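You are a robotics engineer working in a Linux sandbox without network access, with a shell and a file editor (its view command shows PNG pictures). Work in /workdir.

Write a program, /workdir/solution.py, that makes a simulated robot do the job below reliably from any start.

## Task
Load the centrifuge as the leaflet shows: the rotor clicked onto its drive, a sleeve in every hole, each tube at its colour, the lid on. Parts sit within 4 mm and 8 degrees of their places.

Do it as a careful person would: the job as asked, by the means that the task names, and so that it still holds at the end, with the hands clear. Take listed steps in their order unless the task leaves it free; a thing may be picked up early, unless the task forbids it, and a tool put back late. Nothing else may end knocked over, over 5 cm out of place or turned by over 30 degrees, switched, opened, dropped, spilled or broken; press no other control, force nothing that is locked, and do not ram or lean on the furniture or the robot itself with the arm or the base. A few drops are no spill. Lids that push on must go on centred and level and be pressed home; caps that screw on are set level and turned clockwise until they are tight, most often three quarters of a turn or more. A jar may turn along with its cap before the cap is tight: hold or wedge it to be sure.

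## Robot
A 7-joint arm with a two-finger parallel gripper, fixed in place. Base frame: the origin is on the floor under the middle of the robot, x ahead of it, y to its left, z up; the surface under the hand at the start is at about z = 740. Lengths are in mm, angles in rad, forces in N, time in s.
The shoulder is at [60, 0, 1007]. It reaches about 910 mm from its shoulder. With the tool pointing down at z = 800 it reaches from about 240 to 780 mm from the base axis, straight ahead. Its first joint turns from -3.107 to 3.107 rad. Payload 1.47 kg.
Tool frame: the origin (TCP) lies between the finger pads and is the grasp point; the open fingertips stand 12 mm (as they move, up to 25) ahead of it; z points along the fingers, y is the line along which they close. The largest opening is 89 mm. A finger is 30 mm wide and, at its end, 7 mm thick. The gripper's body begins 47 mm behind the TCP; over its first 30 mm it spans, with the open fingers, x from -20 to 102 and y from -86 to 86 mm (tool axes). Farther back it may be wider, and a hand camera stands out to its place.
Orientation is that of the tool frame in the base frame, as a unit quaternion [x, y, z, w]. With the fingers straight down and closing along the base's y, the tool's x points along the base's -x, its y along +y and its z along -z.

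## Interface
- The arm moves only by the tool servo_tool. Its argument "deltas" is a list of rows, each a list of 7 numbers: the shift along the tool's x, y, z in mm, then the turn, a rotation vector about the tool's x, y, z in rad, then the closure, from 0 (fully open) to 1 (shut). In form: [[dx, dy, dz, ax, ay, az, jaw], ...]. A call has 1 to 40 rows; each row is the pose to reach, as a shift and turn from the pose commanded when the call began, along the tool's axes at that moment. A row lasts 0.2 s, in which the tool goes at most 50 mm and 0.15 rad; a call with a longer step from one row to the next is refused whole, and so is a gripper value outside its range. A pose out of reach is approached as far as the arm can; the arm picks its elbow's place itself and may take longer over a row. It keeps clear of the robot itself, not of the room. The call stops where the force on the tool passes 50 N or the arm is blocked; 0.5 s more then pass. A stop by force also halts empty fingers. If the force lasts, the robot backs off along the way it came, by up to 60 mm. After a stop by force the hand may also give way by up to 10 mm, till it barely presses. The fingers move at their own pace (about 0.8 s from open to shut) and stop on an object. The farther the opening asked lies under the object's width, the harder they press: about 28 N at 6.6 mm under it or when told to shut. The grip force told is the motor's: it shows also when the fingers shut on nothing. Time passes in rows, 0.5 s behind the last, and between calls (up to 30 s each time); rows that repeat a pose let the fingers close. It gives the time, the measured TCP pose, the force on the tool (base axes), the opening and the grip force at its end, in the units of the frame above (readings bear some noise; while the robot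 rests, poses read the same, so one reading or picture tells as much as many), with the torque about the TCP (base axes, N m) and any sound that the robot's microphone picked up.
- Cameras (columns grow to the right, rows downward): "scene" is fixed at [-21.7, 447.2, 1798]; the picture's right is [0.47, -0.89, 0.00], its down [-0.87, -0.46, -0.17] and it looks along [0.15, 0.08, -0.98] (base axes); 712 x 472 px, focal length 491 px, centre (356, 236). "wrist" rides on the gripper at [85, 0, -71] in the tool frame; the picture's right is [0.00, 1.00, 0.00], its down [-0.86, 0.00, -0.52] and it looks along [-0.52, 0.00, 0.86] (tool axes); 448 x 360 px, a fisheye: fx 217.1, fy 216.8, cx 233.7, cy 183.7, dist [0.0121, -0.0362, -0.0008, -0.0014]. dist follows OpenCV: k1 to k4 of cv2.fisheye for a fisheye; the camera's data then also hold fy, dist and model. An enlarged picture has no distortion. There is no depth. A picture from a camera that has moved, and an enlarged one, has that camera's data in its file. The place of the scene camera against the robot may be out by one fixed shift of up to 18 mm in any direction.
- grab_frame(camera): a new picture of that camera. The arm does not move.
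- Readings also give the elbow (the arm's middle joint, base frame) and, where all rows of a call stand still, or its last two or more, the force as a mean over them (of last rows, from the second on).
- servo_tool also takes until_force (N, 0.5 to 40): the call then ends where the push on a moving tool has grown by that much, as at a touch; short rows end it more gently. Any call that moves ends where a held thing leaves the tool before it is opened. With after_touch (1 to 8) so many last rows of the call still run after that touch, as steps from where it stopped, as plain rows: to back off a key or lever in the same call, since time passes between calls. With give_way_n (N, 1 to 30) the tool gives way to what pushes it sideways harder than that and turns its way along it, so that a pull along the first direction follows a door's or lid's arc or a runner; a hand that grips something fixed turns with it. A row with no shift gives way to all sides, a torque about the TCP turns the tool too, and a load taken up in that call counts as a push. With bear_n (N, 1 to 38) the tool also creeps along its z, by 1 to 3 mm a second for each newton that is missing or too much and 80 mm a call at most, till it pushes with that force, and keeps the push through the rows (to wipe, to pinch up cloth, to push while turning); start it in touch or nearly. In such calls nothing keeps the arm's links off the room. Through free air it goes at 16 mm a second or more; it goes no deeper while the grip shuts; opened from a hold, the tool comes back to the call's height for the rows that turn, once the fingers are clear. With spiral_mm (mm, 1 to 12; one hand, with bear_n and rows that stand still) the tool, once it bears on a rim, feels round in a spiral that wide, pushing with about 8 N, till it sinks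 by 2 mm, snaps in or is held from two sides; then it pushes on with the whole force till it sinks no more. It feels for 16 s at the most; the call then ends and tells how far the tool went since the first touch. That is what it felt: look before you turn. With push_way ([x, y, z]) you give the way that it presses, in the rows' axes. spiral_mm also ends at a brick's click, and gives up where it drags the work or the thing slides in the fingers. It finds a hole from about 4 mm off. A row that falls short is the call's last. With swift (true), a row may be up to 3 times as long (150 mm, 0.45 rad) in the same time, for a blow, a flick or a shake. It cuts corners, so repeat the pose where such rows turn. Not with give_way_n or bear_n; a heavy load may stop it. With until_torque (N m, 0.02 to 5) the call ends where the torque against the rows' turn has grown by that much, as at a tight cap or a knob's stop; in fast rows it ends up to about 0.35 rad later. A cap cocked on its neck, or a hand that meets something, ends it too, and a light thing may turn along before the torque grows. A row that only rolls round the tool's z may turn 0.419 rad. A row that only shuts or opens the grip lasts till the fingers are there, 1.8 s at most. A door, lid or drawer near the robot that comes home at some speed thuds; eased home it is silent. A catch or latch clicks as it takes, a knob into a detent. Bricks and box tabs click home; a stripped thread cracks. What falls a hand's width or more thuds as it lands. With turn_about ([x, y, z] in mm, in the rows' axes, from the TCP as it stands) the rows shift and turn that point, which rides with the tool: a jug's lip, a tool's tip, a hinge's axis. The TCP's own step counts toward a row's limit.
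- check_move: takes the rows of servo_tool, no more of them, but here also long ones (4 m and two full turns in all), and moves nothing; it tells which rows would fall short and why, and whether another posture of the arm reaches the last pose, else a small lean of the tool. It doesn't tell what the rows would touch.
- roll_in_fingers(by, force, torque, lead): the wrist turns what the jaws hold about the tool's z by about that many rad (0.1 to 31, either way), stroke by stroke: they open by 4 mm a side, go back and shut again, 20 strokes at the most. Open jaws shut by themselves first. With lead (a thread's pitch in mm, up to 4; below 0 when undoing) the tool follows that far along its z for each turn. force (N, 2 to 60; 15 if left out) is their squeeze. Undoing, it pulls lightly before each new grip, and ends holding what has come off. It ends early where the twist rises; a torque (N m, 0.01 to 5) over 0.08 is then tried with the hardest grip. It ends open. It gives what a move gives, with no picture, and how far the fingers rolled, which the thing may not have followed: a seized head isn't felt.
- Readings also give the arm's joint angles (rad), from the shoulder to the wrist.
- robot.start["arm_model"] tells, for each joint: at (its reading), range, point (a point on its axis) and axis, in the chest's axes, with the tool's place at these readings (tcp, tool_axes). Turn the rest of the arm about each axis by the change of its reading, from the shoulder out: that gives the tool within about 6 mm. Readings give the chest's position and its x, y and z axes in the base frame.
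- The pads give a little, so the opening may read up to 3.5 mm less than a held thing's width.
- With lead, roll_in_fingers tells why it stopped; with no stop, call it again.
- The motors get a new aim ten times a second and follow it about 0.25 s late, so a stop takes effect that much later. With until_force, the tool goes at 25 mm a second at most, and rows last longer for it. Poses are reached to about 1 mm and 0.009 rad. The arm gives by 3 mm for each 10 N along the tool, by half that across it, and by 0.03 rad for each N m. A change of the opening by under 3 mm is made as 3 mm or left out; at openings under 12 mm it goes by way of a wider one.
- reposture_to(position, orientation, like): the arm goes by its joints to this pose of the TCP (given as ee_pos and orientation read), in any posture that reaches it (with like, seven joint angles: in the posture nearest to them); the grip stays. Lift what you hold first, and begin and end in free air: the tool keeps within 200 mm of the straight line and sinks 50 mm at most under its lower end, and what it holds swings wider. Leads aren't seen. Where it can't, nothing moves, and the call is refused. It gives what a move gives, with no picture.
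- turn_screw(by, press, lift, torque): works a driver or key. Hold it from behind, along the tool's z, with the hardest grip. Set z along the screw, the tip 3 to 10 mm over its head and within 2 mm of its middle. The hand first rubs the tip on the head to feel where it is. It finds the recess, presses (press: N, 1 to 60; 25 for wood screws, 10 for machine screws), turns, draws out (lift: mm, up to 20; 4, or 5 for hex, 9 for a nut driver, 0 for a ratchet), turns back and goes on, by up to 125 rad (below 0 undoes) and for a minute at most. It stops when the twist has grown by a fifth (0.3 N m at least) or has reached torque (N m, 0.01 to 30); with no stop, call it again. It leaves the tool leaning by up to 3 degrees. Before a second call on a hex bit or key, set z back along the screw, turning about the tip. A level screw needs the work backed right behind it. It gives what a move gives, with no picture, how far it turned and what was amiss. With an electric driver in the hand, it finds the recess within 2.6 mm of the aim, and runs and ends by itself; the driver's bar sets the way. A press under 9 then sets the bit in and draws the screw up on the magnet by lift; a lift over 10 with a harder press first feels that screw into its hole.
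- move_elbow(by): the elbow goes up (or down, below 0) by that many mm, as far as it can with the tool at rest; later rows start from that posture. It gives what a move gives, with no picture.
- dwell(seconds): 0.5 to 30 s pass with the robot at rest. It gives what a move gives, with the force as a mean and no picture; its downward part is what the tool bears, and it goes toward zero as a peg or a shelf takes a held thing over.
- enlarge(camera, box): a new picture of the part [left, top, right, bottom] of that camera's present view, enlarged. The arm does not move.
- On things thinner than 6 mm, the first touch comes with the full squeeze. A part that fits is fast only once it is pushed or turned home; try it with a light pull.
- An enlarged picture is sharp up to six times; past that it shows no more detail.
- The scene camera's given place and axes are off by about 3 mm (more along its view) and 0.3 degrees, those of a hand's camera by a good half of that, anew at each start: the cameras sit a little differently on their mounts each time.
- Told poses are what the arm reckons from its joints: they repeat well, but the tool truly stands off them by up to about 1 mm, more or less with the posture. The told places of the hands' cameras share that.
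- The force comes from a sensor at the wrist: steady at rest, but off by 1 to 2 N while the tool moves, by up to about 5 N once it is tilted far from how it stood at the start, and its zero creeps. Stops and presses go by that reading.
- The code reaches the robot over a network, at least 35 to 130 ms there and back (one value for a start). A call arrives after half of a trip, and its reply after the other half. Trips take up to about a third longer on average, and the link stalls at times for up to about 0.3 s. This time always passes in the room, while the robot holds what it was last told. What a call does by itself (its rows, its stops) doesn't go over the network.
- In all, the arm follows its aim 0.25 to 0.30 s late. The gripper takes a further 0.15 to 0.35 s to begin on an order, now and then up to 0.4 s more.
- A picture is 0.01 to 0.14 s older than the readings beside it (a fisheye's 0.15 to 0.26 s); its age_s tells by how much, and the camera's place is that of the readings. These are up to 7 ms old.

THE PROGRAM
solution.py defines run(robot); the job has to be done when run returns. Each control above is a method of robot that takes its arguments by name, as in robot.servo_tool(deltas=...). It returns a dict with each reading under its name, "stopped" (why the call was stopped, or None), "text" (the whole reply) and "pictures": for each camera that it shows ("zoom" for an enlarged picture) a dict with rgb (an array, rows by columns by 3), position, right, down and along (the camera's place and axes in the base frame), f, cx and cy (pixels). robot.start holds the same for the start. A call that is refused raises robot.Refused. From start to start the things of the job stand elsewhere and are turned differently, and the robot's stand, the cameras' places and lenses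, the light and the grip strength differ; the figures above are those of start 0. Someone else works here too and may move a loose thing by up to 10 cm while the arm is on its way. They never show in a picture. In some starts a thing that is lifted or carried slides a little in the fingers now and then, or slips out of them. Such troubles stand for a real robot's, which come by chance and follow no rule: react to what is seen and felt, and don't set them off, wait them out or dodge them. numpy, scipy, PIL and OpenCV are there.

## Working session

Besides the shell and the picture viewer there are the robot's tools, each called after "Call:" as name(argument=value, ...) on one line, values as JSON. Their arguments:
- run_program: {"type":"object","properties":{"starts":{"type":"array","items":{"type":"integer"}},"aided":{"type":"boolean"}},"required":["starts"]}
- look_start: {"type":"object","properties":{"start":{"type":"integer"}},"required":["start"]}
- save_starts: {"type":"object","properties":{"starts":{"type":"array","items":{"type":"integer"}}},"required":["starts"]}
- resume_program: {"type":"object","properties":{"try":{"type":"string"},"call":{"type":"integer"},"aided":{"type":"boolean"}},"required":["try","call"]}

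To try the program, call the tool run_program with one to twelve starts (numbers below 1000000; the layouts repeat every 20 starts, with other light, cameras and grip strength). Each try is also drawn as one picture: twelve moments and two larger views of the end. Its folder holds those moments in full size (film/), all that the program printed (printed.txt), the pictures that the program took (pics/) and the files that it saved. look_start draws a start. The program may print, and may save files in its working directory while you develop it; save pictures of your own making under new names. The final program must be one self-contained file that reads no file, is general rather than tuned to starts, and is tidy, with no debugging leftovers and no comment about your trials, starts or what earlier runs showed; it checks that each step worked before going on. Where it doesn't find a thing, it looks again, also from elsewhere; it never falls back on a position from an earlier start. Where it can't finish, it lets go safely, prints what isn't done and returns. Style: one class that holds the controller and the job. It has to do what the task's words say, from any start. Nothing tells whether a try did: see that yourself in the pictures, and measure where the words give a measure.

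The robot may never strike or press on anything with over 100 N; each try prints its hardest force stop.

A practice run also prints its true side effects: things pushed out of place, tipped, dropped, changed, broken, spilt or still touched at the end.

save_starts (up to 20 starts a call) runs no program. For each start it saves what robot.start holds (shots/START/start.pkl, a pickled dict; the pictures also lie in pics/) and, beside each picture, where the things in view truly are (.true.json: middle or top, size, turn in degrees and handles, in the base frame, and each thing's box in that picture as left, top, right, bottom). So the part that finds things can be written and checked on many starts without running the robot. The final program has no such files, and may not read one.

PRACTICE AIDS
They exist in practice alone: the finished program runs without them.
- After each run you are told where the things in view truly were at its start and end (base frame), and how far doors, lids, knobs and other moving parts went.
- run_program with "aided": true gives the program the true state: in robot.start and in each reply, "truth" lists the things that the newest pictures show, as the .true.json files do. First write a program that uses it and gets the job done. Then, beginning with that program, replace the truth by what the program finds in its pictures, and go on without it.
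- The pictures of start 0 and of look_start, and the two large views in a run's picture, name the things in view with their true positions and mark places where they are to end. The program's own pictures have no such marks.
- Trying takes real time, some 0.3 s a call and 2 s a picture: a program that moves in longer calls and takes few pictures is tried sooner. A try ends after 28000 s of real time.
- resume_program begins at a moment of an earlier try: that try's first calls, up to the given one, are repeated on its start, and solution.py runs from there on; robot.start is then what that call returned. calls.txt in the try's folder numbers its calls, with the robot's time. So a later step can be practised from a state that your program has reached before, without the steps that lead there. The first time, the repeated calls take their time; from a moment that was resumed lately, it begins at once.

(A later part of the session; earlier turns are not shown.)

```bash
cd /workdir && sed -n 420,830p solution.py
```

```text
def key_outline(top, axes):
    pieces = []
    for along, other in ((0, 1), (1, 0)):
        steps = np.linspace(-0.8, 0.8, round(3 * KEY_HALF[along]))[:, None] * KEY_HALF[along]
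        for sign in (-1, 1):
            tangent, out = axes[:, None, :, along], sign * axes[:, None, :, other]
            pieces.append(stroke(top[:, None] + steps * tangent + KEY_HALF[other] * out, tangent, out))
    return join(pieces)


def outline_of(part, eye, changes, basis):
    """A thing's outline after each of these changes: a shift and a turn about its top, along basis."""
    top = part["top"] + changes[:, :3] @ basis.T
    axes = turn(changes[:, 3:] @ basis.T) @ part["axes"]
    if part["kind"] in RODS:
        return rod_outline(part, top, axes[..., 2], eye)
    if part["kind"] == "bowl":
        return join([circle(top, axes, BOWL_OUTER, 90), circle(top, axes, BOWL_INNER, 90, outward=-1.0)])
    if part["kind"] == "lid":
        return lid_outline(top, axes, eye)
    return rotor_outline(top, axes) if part["kind"] == "rotor" else key_outline(top, axes)


def changed(part, change, basis):
    return dict(part, top=part["top"] + basis @ change[:3], axes=turn(basis @ change[3:]) @ part["axes"])


def flatten(view, outline):
    """An outline in the picture: pixels, outward normals and which of them can be seen."""
    points, tangents, outward, seen = outline
    pixels = project(view, points)
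    normals = unit(project(view, points + 0.1 * tangents) - pixels)[..., ::-1] * [1, -1]
    normals = normals * np.sign(dot(project(view, points + 0.1 * outward) - pixels, normals))
    return pixels, normals, seen & (sample(view["free"], pixels) > 0.99)


def contrast(inside, outside, image):
    """A one-channel map is higher inside a thing; a colour picture only differs there."""
    return inside - outside if image.ndim == 2 else np.linalg.norm(inside - outside, axis=-1) / 1.5


def search(views, part, changes, blur, basis=np.eye(3)):
    """The thing after that one of these changes which lays its outline on the most edges."""
    merit = 0.0
    for view in views:
        image = cv2.GaussianBlur(view[SHAPES[part["kind"]]["channel"]], (0, 0), blur)
        pixels, normals, seen = flatten(view, outline_of(part, view["position"], changes, basis))
        step = contrast(sample(image, pixels - blur * normals), sample(image, pixels + blur * normals), image)
        merit += (np.tanh(step / 0.08) * seen).sum(1) / (seen.sum(1) + 0.2 * seen.shape[1])
    return changed(part, changes[merit.argmax()], basis)


def edges_near(view, part, change, basis, reach):
    """For each point of an outline: how it moves with the pose, how far off an edge lies, and how strong that is."""
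    image, nudge = view[SHAPES[part["kind"]]["channel"]], np.array([1e-2] * 3 + [1e-4] * 3)
    nearby = np.vstack([change, change + np.diag(nudge)])
    pixels, normals, seen = flatten(view, outline_of(part, view["position"], nearby, basis))
    slope = np.column_stack([dot(pixels[1:] - pixels[0], normals[0])[..., 0].T / nudge, np.ones(seen.shape[1])])
    offsets = np.arange(-reach - 1, reach + 1.01, 0.25)
    profile = sample(image, pixels[0, :, None] + offsets[:, None] * normals[0, :, None])
    step, offsets = contrast(profile[:, :-6], profile[:, 6:], image), offsets[3:-3]
    peaks = np.zeros(step.shape, bool)
    peaks[:, 1:-1] = (step[:, 1:-1] >= step[:, :-2]) & (step[:, 1:-1] > step[:, 2:])
    merit = peaks * np.tanh(step / 0.05) * np.exp(-0.5 * (offsets / reach) ** 2)
    best = np.clip(merit.argmax(1), 1, len(offsets) - 2)
    before, peak, after = (step[np.arange(len(best)), best + k] for k in (-1, 0, 1))
    shift = offsets[best] + 0.125 * np.clip((after - before) / (2 * peak - before - after + 1e-9), -1, 1)
    found = seen[0] & (merit.max(1) > 0) & (peak > 0.012) & (np.abs(slope[:, :3]).max(1) < 50)
    return slope, shift, found * np.tanh(peak / 0.04), seen[0]


def fit(views, part, spread, reach=5.0, basis=np.eye(3), start=None):
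    """Lay a thing's outline on the edges within reach (pixels), held to its pose by spread.

    Glare makes all edges swell or shrink alike, so that is fitted too. The result's "support"
    is the share of the outline in view that lies on an edge.
    """
    spread, change = np.maximum(np.r_[spread, SWELL], 1e-4), np.zeros(6)
    if start is not None:
        change = np.r_[(start["top"] - part["top"]) @ basis, turn_vector(start["axes"] @ part["axes"].T) @ basis]
    for reach in np.maximum(reach * 0.65 ** np.arange(6), 2.0):
        edges = [edges_near(view, part, change, basis, reach) for view in views]
        slope, shift, strength, seen = (np.concatenate(column) for column in zip(*edges))
        move = np.zeros(7)
        for _ in range(5):
            weight = strength / (1 + ((shift - slope @ move) / (0.35 * reach)) ** 2)
            move = np.linalg.solve(slope.T @ (weight[:, None] * slope) + np.diag(spread ** -2),
                                   slope.T @ (weight * shift) - np.r_[change, 0] / spread ** 2)
        change = change + move[:6]
    scale = views[0]["f"] / np.linalg.norm(part["top"] - views[0]["position"])
    on_edge = (strength > 0) & (np.abs(shift - slope @ move) < max(0.9, 0.4 * scale))
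    return dict(changed(part, change, basis), support=on_edge.sum() / max(seen.sum(), 0.22 * len(seen)))


def locate(view, part, changes, spread, basis):
    """A thing that is expected at its pose, but may be off it by any of these changes."""
    starts = (part, search([view], part, changes, 2.5, basis))
    near, far = (fit([view], part, spread, 5.5, basis, start) for start in starts)
    return far if far["support"] > near["support"] + 0.05 else near


def paint(view, channel, points):
    """A map's values at those of the points that are in view; None if they are too few."""
    pixels = project(view, points)[None]
    free = sample(view["free"], pixels)[0] > 0.99
    return sample(view[channel], pixels)[0][free] if free.mean() > 0.3 else None


def face_points(part, radii):
    rings = np.vstack([radius * heading(np.linspace(0, 2 * np.pi, 12, endpoint=False)) for radius in radii])
    return part["top"] + rings @ part["axes"].T


def has_its_top(view, part):
    """A sleeve's top is an even grey ring round a much darker bore; a tube's has its colour."""
    if part["kind"] != "sleeve":
        cap = paint(view, part["kind"], face_points(part, (2.0, 4.5, 6.5)))
        return cap is not None and cap.mean() > 0.6
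    ring = paint(view, "colour", face_points(part, (10.0, 11.0)))
    bore = paint(view, "bright", face_points(part, (2.0, 5.0)))
    if ring is None or bore is None:
        return False
    low, middle, high = np.percentile(ring.mean(1), [15, 50, 85])
    return np.percentile(bore, 85) < 0.55 * low and high < 2.6 * low and np.median(np.ptp(ring, axis=1)) < 0.18 * middle


def footprint(view, pitch):
    """A level grid over the part of the table that the picture shows."""
    rows, columns = view["free"].shape
    corners = lattice([-view["cx"], columns - view["cx"]], [-view["cy"], rows - view["cy"]]) / view["f"]
    rays = view["along"] + corners @ np.array([view["right"], view["down"]])
    rays = rays[:, :2] / np.maximum(-rays[:, 2:], 0.3)
    ends = view["position"][:2] + np.vstack([rays * (view["position"][2] - z) for z in (TABLE, BOWL_TOP)])
    middle = np.median(ends, axis=0)
    low, high = np.maximum(ends.min(0), middle - 350 * pitch), np.minimum(ends.max(0), middle + 350 * pitch)
    xs, ys = (np.arange(a, b, pitch) for a, b in zip(low, high))
    return lattice(xs, ys, [0.0]).reshape(len(xs), len(ys), 3)


def from_above(view, channel, grid, z):
    """A map as seen straight from above at one height, and where it is in view."""
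    pixels = project(view, grid + z * UP)
    return sample(view[channel], pixels), sample(view["free"], pixels)


def roundness(view, channel, grid, z, radius):
    """For each place, the share of a circle round it on which the map rises inward."""
    plane, free = from_above(view, channel, grid, z)
    pitch = grid[1, 0, 0] - grid[0, 0, 0]
    slopes = np.gradient(cv2.GaussianBlur(plane, (0, 0), 0.8))
    size = np.hypot(*slopes) + 0.012
    reach = np.arange(-int(radius / pitch) - 3, int(radius / pitch) + 4)
    offsets = np.meshgrid(reach, reach, indexing="ij")
    distance = np.hypot(*offsets) + 1e-6
    ring = np.exp(-0.5 * ((distance - radius / pitch) / 0.8) ** 2)
    return sum(cv2.filter2D(slope * free / size, -1, -ring * offset / distance / ring.sum(),
                            borderType=cv2.BORDER_CONSTANT) for slope, offset in zip(slopes, offsets))


def peaks_of(score, grid, least, count):
    """The grid's entries at the highest peaks of a score."""
    tops = (score >= ndimage.maximum_filter(score, 9)) & (score > least)
    return grid[tops][np.argsort(-score[tops])[:count]]


def find_round(view, kind):
    """The bowl, or the rotor or lid where it stands on the table; None if it is not in the picture."""
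    shape, grid = SHAPES[kind], footprint(view, 2.0)
    if kind == "bowl":
        score = (roundness(view, "dark", grid, BOWL_TOP, BOWL_INNER)
                 + roundness(view, "bright", grid, BOWL_TOP, BOWL_OUTER)) / 2
    else:
        score = roundness(view, "dark", grid, shape["rest"], shape["head"])
    found = []
    for place in peaks_of(score, grid, 0.18, 25):
        part = thing(kind, place + shape["rest"] * UP)
        spins = span(np.pi / 6, 0.04) if kind == "rotor" else [0]
        part = search([view], part, lattice(span(4, 2), span(4, 2), [0], [0], [0], spins), 1.5)
        found.append(fit([view], part, [4, 4, 2, 0, 0, 0.05 * (kind == "rotor")], 4.0))
    best = max(found, key=lambda part: part["support"], default=None)
    return best if best is not None and best["support"] > 0.6 else None


def top_score(view, kind, grid, z):
    """For each place, how much it looks like the top of a sleeve or tube at this height."""
    shape = SHAPES[kind]
    if kind == "sleeve":
        return sum(roundness(view, "dark", grid, z, radius) for radius in (shape["bore"] - 1.0, shape["head"])) / 2
    plane, free = from_above(view, kind, grid, z)
    return roundness(view, kind, grid, z, shape["head"]) * cv2.blur(plane * free, (11, 11))


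def find_by_top(views, kind, grid, proud=0.0):
    """Sleeves or tubes that stand upright as they should; or that stand or lean so much higher, on something."""
    z, found = SHAPES[kind]["rest"] + proud, []
    if proud:
        changes = lattice(span(2, 2), span(2, 2), span(6, 3), span(0.5, 0.125), span(0.5, 0.125), [0])
        spread = [3, 3, 3, 0.12, 0.12, 0]
    else:
        changes = lattice(span(3, 1), span(3, 1), [0], [0], [0], [0])
        spread = [3, 3, 1.5 if kind == "sleeve" else 0.5, 0, 0, 0]
    for place in peaks_of(sum(top_score(view, kind, grid, z) for view in views) / len(views), grid, 0.2, 14):
        part = thing(kind, place + z * UP, sunk=max(RACK_DEPTH - proud, 0.0), fallen=proud > 0)
        part = fit(views, search(views, part, changes, 1.2), spread, 4.0)
        if part["support"] > 0.56 and np.mean([has_its_top(view, part) for view in views]) > 0.5:
            found.append(part)
    return found


def silhouettes(view, kind, radius):
    """The view with only what has this kind's colour left in it, highlights filled in."""
    shape = view.get(kind)
    if kind == "sleeve":
        rgb = cv2.GaussianBlur(view["colour"], (0, 0), 0.8)
        shape = (np.clip((0.72 - rgb.mean(2) / np.median(rgb)) / 0.3, 0, 1)
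                 * np.clip((0.35 - np.ptp(rgb, axis=2) / (rgb.max(2) + 0.04)) / 0.2, 0, 1))
    size = 2 * int(0.3 * radius) + 1
    shape = cv2.morphologyEx(shape, cv2.MORPH_CLOSE, cv2.getStructuringElement(cv2.MORPH_ELLIPSE, (size, size)))
    ridge = cv2.GaussianBlur(shape, (0, 0), 0.5 * radius) - cv2.GaussianBlur(shape, (0, 0), 1.5 * radius)
    return dict(view, shape=shape * view["free"], ridge=(np.tanh(ridge / 0.15) - 0.35) * view["free"],
                dark=shape / 4, colour=shape / 4)


def lines_in(views, place, length, pitch=4.0):
    """Lines of this length near a place that lie in the silhouettes in all views: their middles and ways."""
    ticks = [span(SEARCH_HALF, pitch), span(SEARCH_HALF, pitch), np.arange(0, SEARCH_HALF, pitch)]
    grid = lattice(*ticks).reshape(*map(len, ticks), 3) + at_height(place, TABLE)
    inside = np.mean([sample(view["ridge"], project(view, grid)) for view in views], 0)
    inside[:, :, 0] = -5.0
    merit, ways = np.zeros_like(inside), np.zeros_like(grid)
    for tilt, count in zip(np.linspace(0.5, np.pi / 2, 5), (12, 17, 21, 23, 31)):
        for way in heading(np.linspace(0, 2 * np.pi, count, endpoint=False)) * np.sin(tilt) - UP * np.cos(tilt):
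            steps = np.round(np.outer(span(0.42, 0.14), way) * length / pitch).astype(int)
            along = np.mean([np.roll(inside, step, (0, 1, 2)) for step in steps], 0) * float(np.sin(tilt) + 0.5)
            ways[along > merit], merit = way, np.maximum(merit, along)
    return peaks_of(merit, np.stack([grid, ways], -2), 0.1, 10)


def find_by_side(views, kind, place):
    """Sleeves or tubes that lie near a place, on whatever they fell on."""
    shape, found = SHAPES[kind], []
    plain = [silhouettes(view, kind, shape["body"] * view["f"] / np.linalg.norm(place - view["position"]))
             for view in views]
    changes = lattice(span(8, 4), span(3, 3), span(9, 3), span(0.1, 0.1), span(0.24, 0.12), [0])
    for middle, way in lines_in(plain, place, shape["length"]):
        for axis in (way, -way):
            part = thing(kind, middle - axis * shape["length"] / 2, frame(axis, UP), fallen=True)
            basis = part["axes"]
            part = fit(plain, search(plain, part, changes, 2.5, basis), [5, 5, 5, 0.2, 0.2, 0], 5.0, basis)
            part = fit(views, part, [2, 2, 2, 0.05, 0.05, 0], 2.5, part["axes"])
            covered = np.mean([sample(view["shape"], project(view, spine(part)[None, 1:-1])) for view in plain])
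            if part["support"] > 0.6 and covered > 0.42 and abs(part["axes"][2, 2]) < 0.93:
                found.append(dict(part, axes=frame(part["axes"][:, 2], UP)))
    return found


def find_anyhow(views, kind, place):
    """All sleeves or tubes of one kind near a place, from pictures taken from several sides."""
    ticks = span(SEARCH_HALF, 1.0)
    grid = lattice(ticks, ticks, [0]).reshape(len(ticks), -1, 3) + at_height(place, 0.0)
    return find_by_side(views, kind, place) + [part for proud in (0.0, 14.0, 27.0, 58.0, 108.0)
                                               for part in find_by_top(views, kind, grid, proud)]


def find_standing(view, kinds):
    """The things of these kinds that stand in a picture."""
    grid = footprint(view, 1.0)
    rods = [part for kind in kinds if kind in RODS for part in find_by_top([view], kind, grid)]
    return rods + [part for part in (find_round(view, kind) for kind in kinds if kind not in RODS) if part is not None]


def distinct(parts):
    """Of sightings of one thing, the best; what seems to stand on the rotor or the lid is a part of it."""
    kept = []
    for part in sorted(parts, key=lambda part: 0.1 * part["fallen"] - part["support"]):
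        if not any(overlap(part, other) for other in kept):
            kept.append(part)
    wide = [part for part in kept if part["kind"] not in RODS]
    return wide + [part for part in kept if part["kind"] in RODS and (
        part["fallen"] or all(apart(part["top"], other["top"]) > 75.0 for other in wide))]


def stands_of(part):
    """A sleeve stands on the table or in the rack; the other things have one height."""
    if part["fallen"]:
        return [part]
    if part["kind"] != "sleeve":
        return [dict(part, top=at_height(part["top"], SHAPES[part["kind"]]["rest"]))]
    return [thing("sleeve", at_height(part["top"], TABLE + floor + SLEEVE["length"]), sunk=sunk)
            for floor, sunk in ((0.0, 0.0), (RACK_FLOOR, RACK_DEPTH))]


def with_bar_along_x(view, rotor):
    """The white bar on the knob shows how the rotor's slot lies."""
    options = [dict(rotor, axes=rotor["axes"] @ turn(Z * index * np.pi / 3)) for index in range(3)]
    steps = np.array([-8.0, -6.5, -5.0, 5.0, 6.5, 8.0])[:, None]
    return max(options, key=lambda option: sample(
        view["bright"], project(view, option["top"] + steps * option["axes"][:, 0])[None]).mean())


def ring_colours(view, rotor):
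    """Each hole's colour; opposite holes share one."""
    votes = np.zeros((3, len(COLOURS)))
    for index in range(6):
        ring = face_points(thing("rotor", *hole_frame(rotor["top"], rotor["axes"], index)), [np.mean(RING_RADII)])
        votes[index % 3] += [sample(view[name], project(view, ring)[None]).mean() for name in COLOURS]
    return [COLOURS[votes[index % 3].argmax()] for index in range(6)]


# ---------------------------------------------------------------- the robot and its job

class CentrifugeLoader:
    """Moves the arm, keeps track of what it has seen, and does the leaflet's steps.

    A step that goes wrong raises RuntimeError; load() then tries it again.
    """

    def __init__(self, robot):
        self.robot = robot
        self.arm = arm_of(robot.start)
        self.lens = robot.start["pictures"]["wrist"]
        self.camera_error = np.zeros(3)          # the camera's true place less its told one, in the tool frame
        self.white = np.ones(3)                  # its colour cast
        self.jaw = 0.0
        self.side = 0.2                          # turns on, so that each search looks from other sides
        self.shunned = []                        # poses that the arm would not go to, or that did not serve
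        self.bowl = self.key = self.rotor = None
        self.loose, self.loaded = [], []         # things seen on the bench, things in the rotor
        self.held = self.origin = None           # the thing in the fingers (tool frame), and where it stood
        self.spare_place = None                  # where the rotor stood
        self.clicked = False                     # the rotor has held on its drive under a pull
        self.expected = {kind: SHAPES[kind]["count"] for kind in NAMES}
        self.note(robot.start)
        self.aim = (self.position, self.axes)    # the pose last commanded

    # ------------------------------------------------------------ moving

    def note(self, reply):
        self.position = np.array(reply["ee_pos"], float)
        self.axes = Rotation.from_quat(reply["orientation"]).as_matrix()
        self.width = reply["grip_width"]
        return reply

    def arrived(self, reply, position, axes):
        """Take in the reply to a move, and make sure that a held thing is still there."""
        self.note(reply)
        self.aim = (self.position, self.axes) if reply["stopped"] else (position, axes)
        if self.held is not None and self.width < 10.0:
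            self.held = None
            raise RuntimeError("it left the fingers")
        return reply

    def move(self, position, axes=None, step=40.0, **options):
        """Go in a straight line, at most step mm a row."""
        start, start_axes = self.aim
        axes = start_axes if axes is None else axes
        shift, twist = (position - start) @ start_axes, turn_vector(start_axes.T @ axes)
        count = min(int(max(np.linalg.norm(shift) / step, np.linalg.norm(twist) / 0.12)) + 1, 40)
        rows = [np.r_[np.r_[shift, twist] * (row + 1) / count, self.jaw].tolist() for row in range(count)]
        return self.arrived(self.robot.servo_tool(deltas=rows, **options), position, axes)

    def glide(self, position, axes=None):
        """A move through free air, which has to get there."""
        axes = self.aim[1] if axes is None else axes
        for _ in range(2):
            reply = self.move(position, axes)
            if np.linalg.norm(self.position - position) < 2.5 or reply["stopped"]:
                break
            self.aim = (self.position, self.axes)
        if np.linalg.norm(self.position - position) > 6.0:
            raise RuntimeError("the arm fell short")

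    def set_opening(self, opening):
        self.jaw = float(np.clip(1 - opening / FULL_OPENING, 0, 1))
        self.arrived(self.robot.servo_tool(deltas=[[0.0] * 6 + [self.jaw]] * 3), *self.aim)

    def carrying_height(self, grip):
        """The TCP's height at which the hand, and what it holds, pass over everything."""
        highest = max([BOWL_TOP] + [part["top"][2] for part in self.loaded])
        return highest + 60.0 + (0.0 if grip is None else SHAPES[grip["kind"]]["length"] - 10.0)

    def rise(self):
        height = self.carrying_height(self.held)
        if self.position[2] < height - 5.0:
            self.glide(at_height(self.aim[0], height))

    def swing(self, position, axes):
        """Go by the joints into an easy posture; False where the arm will not."""
        joints, _ = solve(self.arm, position[None], axes[None])
        try:
            reply = self.robot.reposture_to(position=position.tolist(), like=joints[0].tolist(),
                                            orientation=Rotation.from_matrix(axes).as_quat().tolist())
        except self.robot.Refused:
            return False
        self.arrived(reply, position, axes)
        return True

    def travel(self, position, axes):
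        """Go up, across and down to a pose; by way of a place nearer the robot if need be."""
        self.rise()
        high = at_height(position, max(position[2], self.carrying_height(self.held)))
        midway = heading(bearing(self.position + position))
        detours = (self.swing(at_height(reach * midway, high[2]), self.axes) and self.swing(high, axes)
                   for reach in (560.0, 480.0))
        if not (self.swing(high, axes) or any(detours)):
            self.shunned.append((position, axes))
            raise RuntimeError("the arm found no way there")
        if np.linalg.norm(self.position - position) > 2.0:
            self.glide(position, axes)
```

```bash
cd /workdir && sed -n 830,1349p solution.py
```

```text
    def bear(self, force, way, **options):
        """Creep along a way till the tool pushes with this force."""
        reply = self.robot.servo_tool(deltas=[[0.0] * 6 + [self.jaw]] * 6, bear_n=force,
                                      push_way=(way @ self.axes).tolist(), **options)
        return self.arrived(self.note(reply), self.position, self.axes)

    def feel_in(self, way):
        """From the rim of a hole, feel round for it and push in lightly."""
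        self.move(self.aim[0] - 3.0 * way)
        self.bear(4.0, way, spiral_mm=5.0)
        self.move(self.aim[0] - 2.0 * way)

    # ------------------------------------------------------------ choosing poses

    def obstacles(self):
        things = [part for part in [self.bowl, self.rotor] + self.loose + self.loaded if part is not None]
        column = (at_height(self.arm["pivots"][0], TABLE), UP, 400.0, COLUMN_RADIUS)
        return [column] + [cylinder for part in things for cylinder in cylinders(part)]

    def ease(self, stages, axes):
        """The joints' margin for tool poses, each through these stages of positions in one posture."""
        joints, margins = zip(*(solve(self.arm, positions, axes) for positions in stages))
        ease = np.where(np.ptp(joints, axis=0).max(1) < 1.2, np.min(margins, axis=0), -1.0)
        for position, shunned_axes in self.shunned:
            alike = np.linalg.norm(axes - shunned_axes, axis=(1, 2)) < 0.7
            ease[alike & (apart(stages[-1], position) < 30.0)] = -1.0
        return ease

    def best_pose(self, grip, goal, spins, approach, opening):
        """The best of the tool's poses that have a gripped thing at a goal.

        The last shift to it is the approach, turned to lie flat with the fingers' pads. Gives the
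        merit too: below 0 it will not do, and from 5 on the hand and the joints have room.
        """
        positions, axes = tool_poses(grip, goal, spins)
        points, room = hand_points(opening)
        points = positions[:, None] + points @ axes.swapaxes(1, 2)
        ways = unit(across(approach, axes[..., 1]))
        points = np.stack([points - back * ways[:, None] for back in (0.0, 12.0, 30.0)])
        gaps = points[..., 2] - ground_of(goal)
        for cylinder in self.obstacles():
            if apart(cylinder[0], goal["top"]) < 170.0 + cylinder[3]:
                gaps = np.minimum(gaps, gap_to(points, *cylinder))
        clearance = (gaps - room).min((0, 2))
        before = positions - np.linalg.norm(approach) * ways
        ease = self.ease([positions, before, before * [1, 1, 0] + self.carrying_height(grip) * UP], axes)
        merit = np.minimum(clearance, 30.0 * ease)
        wrist = np.abs(turn_vector(axes @ self.axes.T)[:, 2])
        tilt = np.arccos(np.clip(-axes[:, 2, 2], -1, 1))
        best = np.argmax(np.minimum(merit, 5.0) + 0.1 * np.minimum(clearance, 12.0) - 2.0 * tilt - 0.05 * wrist)
        return merit[best], positions[best], axes[best]

    def plan_placing(self, grip, goal):
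        """The pose in which the fingers let go of a thing at a goal, and its merit."""
        shape = SHAPES[grip["kind"]]
        if grip["kind"] in RODS:
            if self.free_fall(grip) > goal["sunk"] - 26.0:
                return -1.0, None, None
            goal = sunk_by(goal, -self.free_fall(grip) - 2.0)
        spins = [0.0, np.pi] if grip["kind"] == "rotor" else SPINS
        return self.best_pose(grip, goal, spins, (goal["sunk"] + LEAD_IN) * goal["axes"][:, 2], 2 * shape["head"] + 6.0)

    @staticmethod
    def free_fall(grip):
        """A sleeve or tube slides the last bit home by itself, so that the fingers stay clear."""
        shape = SHAPES[grip["kind"]]
        return max(1.5, shape["mouth"] + finger_reach(grip) + 2.5 - shape["seat"])

    def plan_grasp(self, part, goal=None):
        """The tool's pose for a grip that suits where a thing is, and where it goes if that is given; and its merit."""
        kind, options = part["kind"], []
        for grip in (ROD_GRIPS + LOW_GRIPS * part["fallen"] if kind in RODS else KNOB_GRIPS):
            grip = grip_on(kind, *grip)
            merit, position, axes = self.best_pose(grip, part, SPINS, -HOVER * UP, 2 * SHAPES[kind]["head"] + 14.0)
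            if merit > 0 and goal is not None:
                merit = min(merit, self.plan_placing(grip, goal)[0])
            options.append((merit, position, axes))
            if merit > 3.5:
                break
        return max(options, key=lambda option: option[0])

    @staticmethod
    def in_tool(part, position, axes):
        return thing(part["kind"], (part["top"] - position) @ axes, axes.T @ part["axes"])

    def in_base(self, grip):
        return thing(grip["kind"], self.position + self.axes @ grip["top"], self.axes @ grip["axes"])

    # ------------------------------------------------------------ looking

    def look(self, point, half_width):
        """An enlarged wrist picture of so many mm round a point."""
        self.arrived(self.robot.dwell(seconds=0.5), *self.aim)
        up, right, ahead = ((point - self.position) @ self.axes - CAMERA_PLACE) @ turn(-CAMERA_PITCH * Y)
        lens, (rows, columns) = self.lens, self.lens["rgb"].shape[:2]
        centre = [lens["cx"], lens["cy"]] + lens["f"] * np.arctan2(np.hypot(up, right), ahead) * unit([right, -up])
        half = np.clip(lens["f"] * np.arctan(half_width / np.linalg.norm([up, right, ahead])), 38, 140)
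        centre = np.clip(centre, half, [columns - half, rows - half])
        box = np.r_[centre - half, centre + half].round().astype(int).tolist()
        picture = dict(self.robot.enlarge(camera="wrist", box=box)["pictures"]["zoom"])
        picture["position"] = picture["position"] + self.axes @ self.camera_error
        hand = [self.position + hull @ self.axes.T for hull in hand_hulls(self.width)]
        return masked(develop(picture, self.white), hand)

    def go_over(self, point, height, spins=SPINS[::2], offset=0.0):
        """Bring the empty hand so high over a point, at this x of the tool; False where it cannot go."""
        outward = bearing(point - self.arm["pivots"][0])
        leans, spins = lattice([0.0, 0.2, 0.4, 0.6, 0.8], spins).T
        axes = frame(np.outer(np.sin(leans), heading(outward)) - np.outer(np.cos(leans), UP), heading(outward + spins))
        positions = point - axes @ [offset, 0.0, height]
        ease = self.ease([positions], axes)
        ease[apart(positions, self.arm["pivots"][0]) < COLUMN_RADIUS + 120.0] = -1.0
        wrist = np.abs(turn_vector(axes @ self.axes.T)[:, 2])
        best = np.argmax(10.0 * np.minimum(ease, 0.1) - leans - 0.02 * wrist)
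        if ease[best] < 0:
            return False
        try:
            self.travel(positions[best], axes[best])
        except RuntimeError:
            return False
        return True

    def view_over(self, place, side=None):
        """A wide picture of a place on the bench, or a nearer one from a side; None if it is out of reach."""
        point = at_height(place, TABLE + 50.0)
        if side is None:
            return self.look(point, 205.0) if self.go_over(point, 310.0, offset=20.0) else None
        return self.look(point, 175.0) if self.go_over(point, 245.0, side + span(0.3, 0.3), -20.0) else None

    def find_bowl(self):
        """Look first where the scene camera points, then all round the robot."""
        scene = self.robot.start["pictures"]["scene"]
        first = scene["position"] + scene["along"] * (TABLE - scene["position"][2]) / scene["along"][2]
        others = [reach * heading(angle) for reach in (420.0, 640.0) for angle in span(1.8, 0.45)]
        for place in [first] + sorted(others, key=lambda place: apart(place, first)):
            view = self.view_over(place)
            self.bowl = None if view is None else find_round(view, "bowl")
            if self.bowl is not None:
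                return
        raise RuntimeError("the centrifuge was not found")

    def measure_bowl(self):
        """The rim, seen with the hand turned three ways, gives its middle and the camera's true place."""
        rows, seen = [0.1 * np.eye(5)[2:]], [np.zeros(3)]
        for spin in (-2.0, 2.0, 0.0):
            if self.go_over(self.bowl["top"], 120.0, [spin]):
                view = self.look(self.bowl["top"], 118.0)
                rim = search([view], self.bowl, lattice(span(8, 2), span(8, 2), span(6, 3), [0], [0], [0]), 1.5)
                rim = fit([view], rim, [5, 5, 5, 0, 0, 0])
                if rim["support"] > 0.6:
                    rows.append(np.hstack([np.eye(3)[:, :2], -self.axes]))
                    seen.append(rim["top"] - BOWL_TOP * UP)
                    self.white = white_of(view)
        if len(rows) < 3:
            raise RuntimeError("the centrifuge's rim was not seen well")
        answer = np.linalg.lstsq(np.vstack(rows), np.concatenate(seen), rcond=None)[0]
        self.bowl, self.camera_error = thing("bowl", at_height(answer, BOWL_TOP)), self.camera_error + answer[2:]

    def measure_key(self):
        """How the flat end of the drive lies."""
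        key = thing("key", at_height(self.bowl["top"], KEY_TOP))
        for spin in (0.0, 1.2, -1.2):
            if self.go_over(key["top"], 130.0, [spin], CAMERA_PLACE[0]):
                view = self.look(key["top"], 30.0)
                turned = search([view], key, lattice(span(2, 0.5), span(2, 0.5), [0], [0], [0], span(1.6, 0.08)), 2.0)
                turned = fit([view], turned, [1, 1, 3, 0, 0, 0.1])
                if turned["support"] > 0.6:
                    self.key = dict(key, axes=turned["axes"])
                    return
        raise RuntimeError("the drive was not seen well")

    def standing_at(self, place, kinds):
        """The things of these kinds that stand round a place."""
        view = self.view_over(place)
        return [] if view is None else find_standing(masked(view, hulls_of([self.bowl] + self.loaded, 0.0)), kinds)

    def survey(self):
        """Look all round the bowl, and keep the surest sightings of each kind."""
        found = distinct([part for place in self.places(230.0, 6) for part in self.standing_at(place, NAMES)])
        for kind in NAMES:
            self.loose += [part for part in found if part["kind"] == kind][:SHAPES[kind]["count"]]

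    def search_at(self, place, kind):
        """Look anew for one kind at a place; for sleeves or tubes from three sides, as they may have fallen."""
        if kind in RODS:
            self.side = (self.side + 0.8) % 2.1
            views = [self.view_over(place, self.side + side) for side in (-3.1, -1.0, 1.0)]
            views = [view for view in views if view is not None]
            if len(views) < 2:
                return
            found = find_anyhow(views, kind, at_height(place, TABLE + 40.0))
        else:
            found = self.standing_at(place, [kind])
        under_rotor = (self.bowl["top"] - 25.0 * UP, -UP, 100.0, BOWL_OUTER)
        found = [part for part in found if gap_to(middle_of(part), *under_rotor) > 0
                 and not any(other["kind"] == kind and overlap(part, other) for other in self.loaded)]
        self.loose = distinct(found + [part for part in self.loose
                                       if part["kind"] != kind or apart(middle_of(part), place) > 115.0])

    def places(self, reach, count):
        """Places all round the bowl, but none far behind it, where the leaflet stands."""
        angles = np.linspace(0, 2 * np.pi, count, endpoint=False)
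        outward = bearing(self.bowl["top"] - self.arm["pivots"][0])
        return list(self.bowl["top"] + reach * heading(outward + angles[reach * np.cos(angles) < 240.0]))

    def look_closely(self, part):
        """A thing as seen from just over it; None if it is not where it was."""
        kind, shape = part["kind"], SHAPES[part["kind"]]
        view = self.look(middle_of(part), 60.0 if kind in RODS else shape["body"] + 25.0)
        changes = lattice(span(7, 1), span(7, 1), [0], [0], [0], span(0.12, 0.04) if kind == "rotor" else [0])
        spread = [3, 3, 1.0, 0.02, 0.02, 0.05] if part["fallen"] else [3, 3, 0.3, 0, 0, 0.05 * (kind == "rotor")]
        options = [fit([view], search([view], guess, changes, 2.0), spread) for guess in stands_of(part)]
        part = max(options, key=lambda option: option["support"] - 0.1 * (option["sunk"] > 0))
        if part["support"] < 0.55 or kind in RODS and not part["fallen"] and not has_its_top(view, part):
            return None
        return with_bar_along_x(view, part) if kind == "rotor" else part

    def measure_held(self):
        """How the held thing lies in the fingers; it may have slid or swung there."""
        part = self.in_base(centred(self.held))
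        kind, basis = part["kind"], frame(part["axes"][:, 2], self.axes[:, 0])
        view = self.look(middle_of(part), 42.0 if kind in RODS else 125.0)
        best = locate(view, part, lattice(span(4, 2), [0], span(12, 1.5), [0], span(0.4, 0.04), [0]),
                      [1.0, 0.5, 3, 0.01, 0.1, 0.03 * (kind == "rotor")], basis)
        if best["support"] > 0.45:
            self.held = self.in_tool(best, self.position, self.axes)
        return view

    def rotor_in(self, view, rod):
        """The loaded rotor as it lies in this picture, in which one more sleeve or tube is in the way."""
        knob = (self.rotor["top"], -UP, 22.0, SHAPES["rotor"]["head"])
        hidden = [hull_of(knob, 1.0)] + hulls_of(self.loaded + [rod], 1.0)
        seen = fit([masked(view, hidden)], self.rotor, [1.5, 1.5, 1.5, 0, 0, 0.01])
        return seen if seen["support"] > 0.5 else self.rotor

    # ------------------------------------------------------------ taking things

    def first_choice(self, kind, goal):
        """A known thing of this kind that the hand can take, and the tool's pose for it; else None.

        A fallen one comes first. If no grip takes any to the goal, a fallen one is taken in any grip.
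        """
        parts = sorted((part for part in self.loose if part["kind"] == kind),
                       key=lambda part: -part["fallen"] - part["support"])
        for part, target in [(part, goal) for part in parts] + [(part, None) for part in parts if part["fallen"]]:
            merit, position, axes = self.plan_grasp(part, None if kind == "rotor" else target)
            if merit > 0:
                return part, position, axes
        return None

    def choose(self, kind, goal):
        """The thing to take next. One that is missing is searched for first, from where the hand is."""
        places = [self.bowl["top"]] + self.places(230.0, 6) + self.places(420.0, 12)
        for place in [self.position] + sorted(places, key=lambda place: apart(place, self.position)) + [None]:
            known = sum(part["kind"] == kind for part in self.loose + self.loaded)
            if place is None:
                self.expected[kind] = known
            choice = self.first_choice(kind, goal) if known >= self.expected[kind] else None
            if choice is not None:
                return choice
            if place is not None:
                self.search_at(place, kind)
        raise LookupError(f"no {NAMES[kind]} was found that the hand can take")

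    def pick_up(self, kind, goal):
        part, position, axes = self.choose(kind, goal)
        diameter, way = 2 * SHAPES[kind]["head"], unit(across(-UP, axes[:, 1]))
        self.rise()
        self.set_opening(diameter + 14.0)
        self.travel(position - HOVER * way, axes)
        self.loose = [other for other in self.loose if other is not part]
        seen = self.look_closely(part)
        if seen is None:
            self.shunned.append((position, axes))
            raise RuntimeError("it is not where it was")
        position = position + seen["top"] - part["top"]
        if apart(seen["top"], part["top"]) > 1.5:
            self.glide(position - 0.7 * HOVER * way)
        self.move(position, step=12.0, until_force=5.0)
        if (position - self.position) @ way > 3.0:
            self.shunned.append((position, axes))
            self.glide(position - HOVER * way)
            self.set_opening(FULL_OPENING)
            raise RuntimeError("the fingers touched something on the way down")
        self.set_opening(0.0)
        if not is_pinched(kind, self.width):
            self.set_opening(diameter + 14.0)
            raise RuntimeError("the fingers did not get it")
        self.held = centred(self.in_tool(seen, self.position, self.axes))
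        if not seen["fallen"] or self.origin["kind"] != kind:
            self.origin = seen
        out = -seen["axes"][:, 2] if seen["axes"][2, 2] < -0.8 else UP
        self.move(self.aim[0] + 60.0 * out, step=12.0)
        self.rise()

    def let_go(self, way):
        """Open the fingers a little and draw them back along the way they came."""
        opening, self.held = 2 * SHAPES[self.held["kind"]]["head"] + 7.0, None
        self.set_opening(opening)
        self.move(self.aim[0] - 45.0 * way, step=15.0)

    def put_down(self, goal=None):
        """Set the held thing down where it stood, or else lay it where the rotor stood.

        With a goal, it is put so that it can be taken there next.
        """
        kind, targets, options = self.held["kind"], [self.origin], []
        if kind in RODS:
            middle = at_height(self.spare_place, TABLE + SHAPES[kind]["head"])
            targets += [thing(kind, middle - way * SHAPES[kind]["length"] / 2, frame(way, UP), fallen=True)
                        for way in heading(SPINS[::2])]
        self.measure_held()
        for target in targets:
            merit, position, axes = self.best_pose(self.held, target, SPINS, -HOVER * UP, self.width + 7.0)
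            usable = merit > 0 and (goal is None or self.plan_grasp(target, goal)[0] > 0.5)
            options.append((usable, merit, position, axes))
            if usable:
                break
        _, _, position, axes = max(options, key=lambda option: option[:2])
        self.travel(position + 45.0 * UP, axes)
        self.move(position - 4.0 * UP, step=5.0, until_force=5.0, give_way_n=2.0)
        self.let_go(-UP)

    # ------------------------------------------------------------ putting things in

    def line_up(self, goal_of):
        """Bring the held thing in line with its goal, just short of entering, by sight.

        goal_of(view) gives the goal, from a new picture where there is one. Returns the tool's pose at the goal.
        """
        goal = goal_of(None)
        merit, _, axes = self.plan_placing(self.held, goal)
        if merit < 0:
            raise RuntimeError("the hand has no room to put it in")
        for look in range(4):
            spin = np.arctan2(*(goal["axes"].T @ axes @ self.held["axes"])[1::-1, 0])
            if self.held["kind"] == "rotor":
                spin = np.pi * round(spin / np.pi)
            (position,), (axes,) = tool_poses(self.held, goal, [spin])
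            short = position - (goal["sunk"] + LEAD_IN) * goal["axes"][:, 2]
            if look == 0:
                self.travel(short, axes)
            else:
                held = self.in_base(self.held)
                foot = sunk_by(held, SHAPES[held["kind"]]["length"])["top"]
                off = max(np.linalg.norm(across(end - goal["top"], goal["axes"][:, 2])) for end in (held["top"], foot))
                self.glide(short, axes)
                if off < 3.0:
                    break
            goal = goal_of(self.measure_held())
        return position, goal["axes"][:, 2]

    def put_in_rod(self, kind, index):
        depth = seat_in(self.rotor, kind, index)["sunk"]

        def seat(view):
            if view is None:
                return seat_in(self.rotor, kind, index)
            return seat_in(self.rotor_in(self.look(self.rotor["top"], 85.0), self.in_base(self.held)), kind, index)

        for _ in range(3):
            position, way = self.line_up(seat)
            self.move(position - self.free_fall(self.held) * way, step=5.0, until_force=9.0, give_way_n=2.0)
            if (position - self.position) @ way > depth - 20.0:
                self.feel_in(way)
            if (position - self.position) @ way < depth - 20.0:
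                break
            self.glide(position - (depth + LEAD_IN) * way)
        else:
            raise RuntimeError("it would not go into its hole")
        self.let_go(way)

    def bowl_goal(self, kind, view=None):
        """Where the rotor or the lid sits; by the rim in a picture, if one is given."""
        top = at_height(self.bowl["top"], SHAPES[kind]["seat"])
        if view is not None:
            hidden = hulls_of([self.in_base(self.held)], 3.0)
            rim = fit([masked(view, hidden)], self.bowl, [1.0, 1.0, 0.3, 0, 0, 0], 4.0)
            top = at_height(rim["top"], top[2]) if rim["support"] > 0.6 else top
        return thing(kind, top, self.key["axes"], SHAPES[kind]["entry"])

    def put_in_rotor(self):
        for _ in range(3):
            position, way = self.line_up(lambda view: self.bowl_goal("rotor", view))
            self.move(position + 6.0 * way, step=4.0, until_force=5.0)
            if self.position[2] > position[2] + 4.0:
                self.feel_in(way)
            if self.position[2] < position[2] + 5.0:
                break
            self.glide(position - 42.0 * way)
        else:
            raise RuntimeError("it would not go onto the drive")
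        for force in (15.0, 26.0, 30.0, 34.0, 38.0):
            if "snap" in self.bear(force, way)["text"]:
                break
        self.bear(1.0, way)
        self.move(self.aim[0] - 10.0 * way, step=2.0, until_force=6.0)
        if self.position[2] > position[2] + 4.0:
            raise RuntimeError("it came off the drive again")
        self.clicked = True
        self.let_go(way)

    def put_on_lid(self):
        for _ in range(3):
            position, way = self.line_up(lambda view: self.bowl_goal("lid"))
            self.move(position + 10.0 * way, step=3.0, until_force=18.0)
            if self.position[2] < position[2] + 2.5:
                break
            self.glide(position - 30.0 * way)
        else:
            raise RuntimeError("it would not go onto the bowl")
        self.let_go(way)

    # ------------------------------------------------------------ checking

    def goal(self, kind, index):
        return seat_in(self.rotor, kind, index) if kind in RODS else self.bowl_goal(kind)

    def measure_seat(self, kind, index):
        """A thing as it lies at or over its place, and how far off it is; None if it is not seen there."""
        goal = self.goal(kind, index)
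        if kind in RODS:
            view = self.look(goal["top"], 80.0)
            goal = seat_in(self.rotor_in(view, goal), kind, index)
            changes = lattice(span(1, 1), span(1, 1), np.arange(-30, 4), [0], [0], [0])
            seen = locate(view, goal, changes, [0.5, 0.5, 2, 0.01, 0.01, 0], goal["axes"])
            plain = seen["support"] > 0.45 and has_its_top(view, seen)
        else:
            view = self.look(goal["top"], SHAPES[kind]["body"] + 10.0)
            spins, tilt = (span(0.52, 0.04), 0.0) if kind == "rotor" else ([0], 0.05)
            changes = lattice(span(6, 3), span(6, 3), np.arange(-18, 4, 3), [0], [0], spins)
            seen = locate(view, goal, changes, [2, 2, 3, tilt, tilt, 0.05], goal["axes"])
            plain = seen["support"] > 0.6
        if kind == "rotor":
            seen["colours"] = ring_colours(view, seen)
        return dict(seen, off=np.linalg.norm(seen["top"] - goal["top"])) if plain else None

    def confirm(self, kind, index):
        """See that a thing sits in its place. One that lies there otherwise is noted, to be taken again."""
        goal, seen = self.goal(kind, index), None
        for spin in [None] * (kind in RODS) + [0.0, 1.5, -1.5]:
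            if spin is None or self.go_over(at_height(self.bowl["top"], goal["top"][2]), 110.0, [spin], 30.0):
                seen = self.measure_seat(kind, index) or seen
            if seen is not None and seen["off"] < 3.8 and self.clicked:
                if kind == "rotor":
                    self.rotor = dict(goal, axes=seen["axes"], colours=seen["colours"])
                else:
                    self.loaded.append(goal)
                return True
        if seen is not None:
            self.loose.append(dict(seen, fallen=True))
        return False

    # ------------------------------------------------------------ the job

    def put_in(self, kind, index):
        if kind in RODS:
            self.put_in_rod(kind, index)
        elif kind == "rotor":
            self.put_in_rotor()
        else:
            self.put_on_lid()

    def load(self, kind, index=None):
        """One step of the leaflet, tried until it has worked. What fails twice in one grip is taken anew."""
        goal, tries = self.goal(kind, index), 0
        for _ in range(16):
            trouble = "it is not seen in its place"
            try:
                if self.held is not None and tries >= 2:
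                    self.put_down(goal)
                if self.held is None:
                    tries = 0
                    self.pick_up(kind, goal)
                tries += 1
                self.put_in(kind, index)
            except RuntimeError as error:
                trouble = error
            over_bowl = apart(self.position, self.bowl["top"]) < BOWL_OUTER + 30.0
            if tries and self.held is None and over_bowl and self.confirm(kind, index):
                return
        raise RuntimeError(f"the {NAMES[kind]}: {trouble}")

    def do_job(self):
        steps = ["the rotor", "the sleeves"] + [f"the {colour} tubes" for colour in COLOURS] + ["the lid"]
        try:
            self.find_bowl()
            self.measure_bowl()
            self.measure_key()
            self.survey()
            self.load("rotor")
            self.spare_place = self.origin["top"]
            steps.pop(0)
            for kind in RODS:
                for index, colour in enumerate(self.rotor["colours"]):
                    if kind in ("sleeve", colour):
                        self.load(kind, index)
                steps.pop(0)
            self.load("lid")
        except (RuntimeError, LookupError, self.robot.Refused) as trouble:
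            print(f"Not done: {', '.join(steps)}; {trouble}.")
        finally:
            self.stand_clear()

    def stand_clear(self):
        """Set down what is still held, if need be on what lies under it, and lift the hand away."""
        with suppress(RuntimeError, self.robot.Refused):
            if self.held is not None:
                self.put_down()
        with suppress(RuntimeError, self.robot.Refused):
            if self.held is not None:
                self.move(at_height(self.aim[0], TABLE + FINGER_TIP), step=8.0, until_force=4.0)
                self.let_go(-UP)
        with suppress(RuntimeError, self.robot.Refused):
            self.move(at_height(self.aim[0], max(self.position[2], SHAPES["lid"]["seat"] + 80.0)))


def run(robot):
    CentrifugeLoader(robot).do_job()
```

```bash
cd /workdir && cp solution.py keep/v4.py && grep -n -i "truth\|drop\.py\|debug\|print(" solution.py; python3 -m pyflakes solution.py 2>/dev/null | head
```

```text
547:def footprint(view, pitch):
588:    shape, grid = SHAPES[kind], footprint(view, 2.0)
687:    grid = footprint(view, 1.0)
1331:            print(f"Not done: {', '.join(steps)}; {trouble}.")
```

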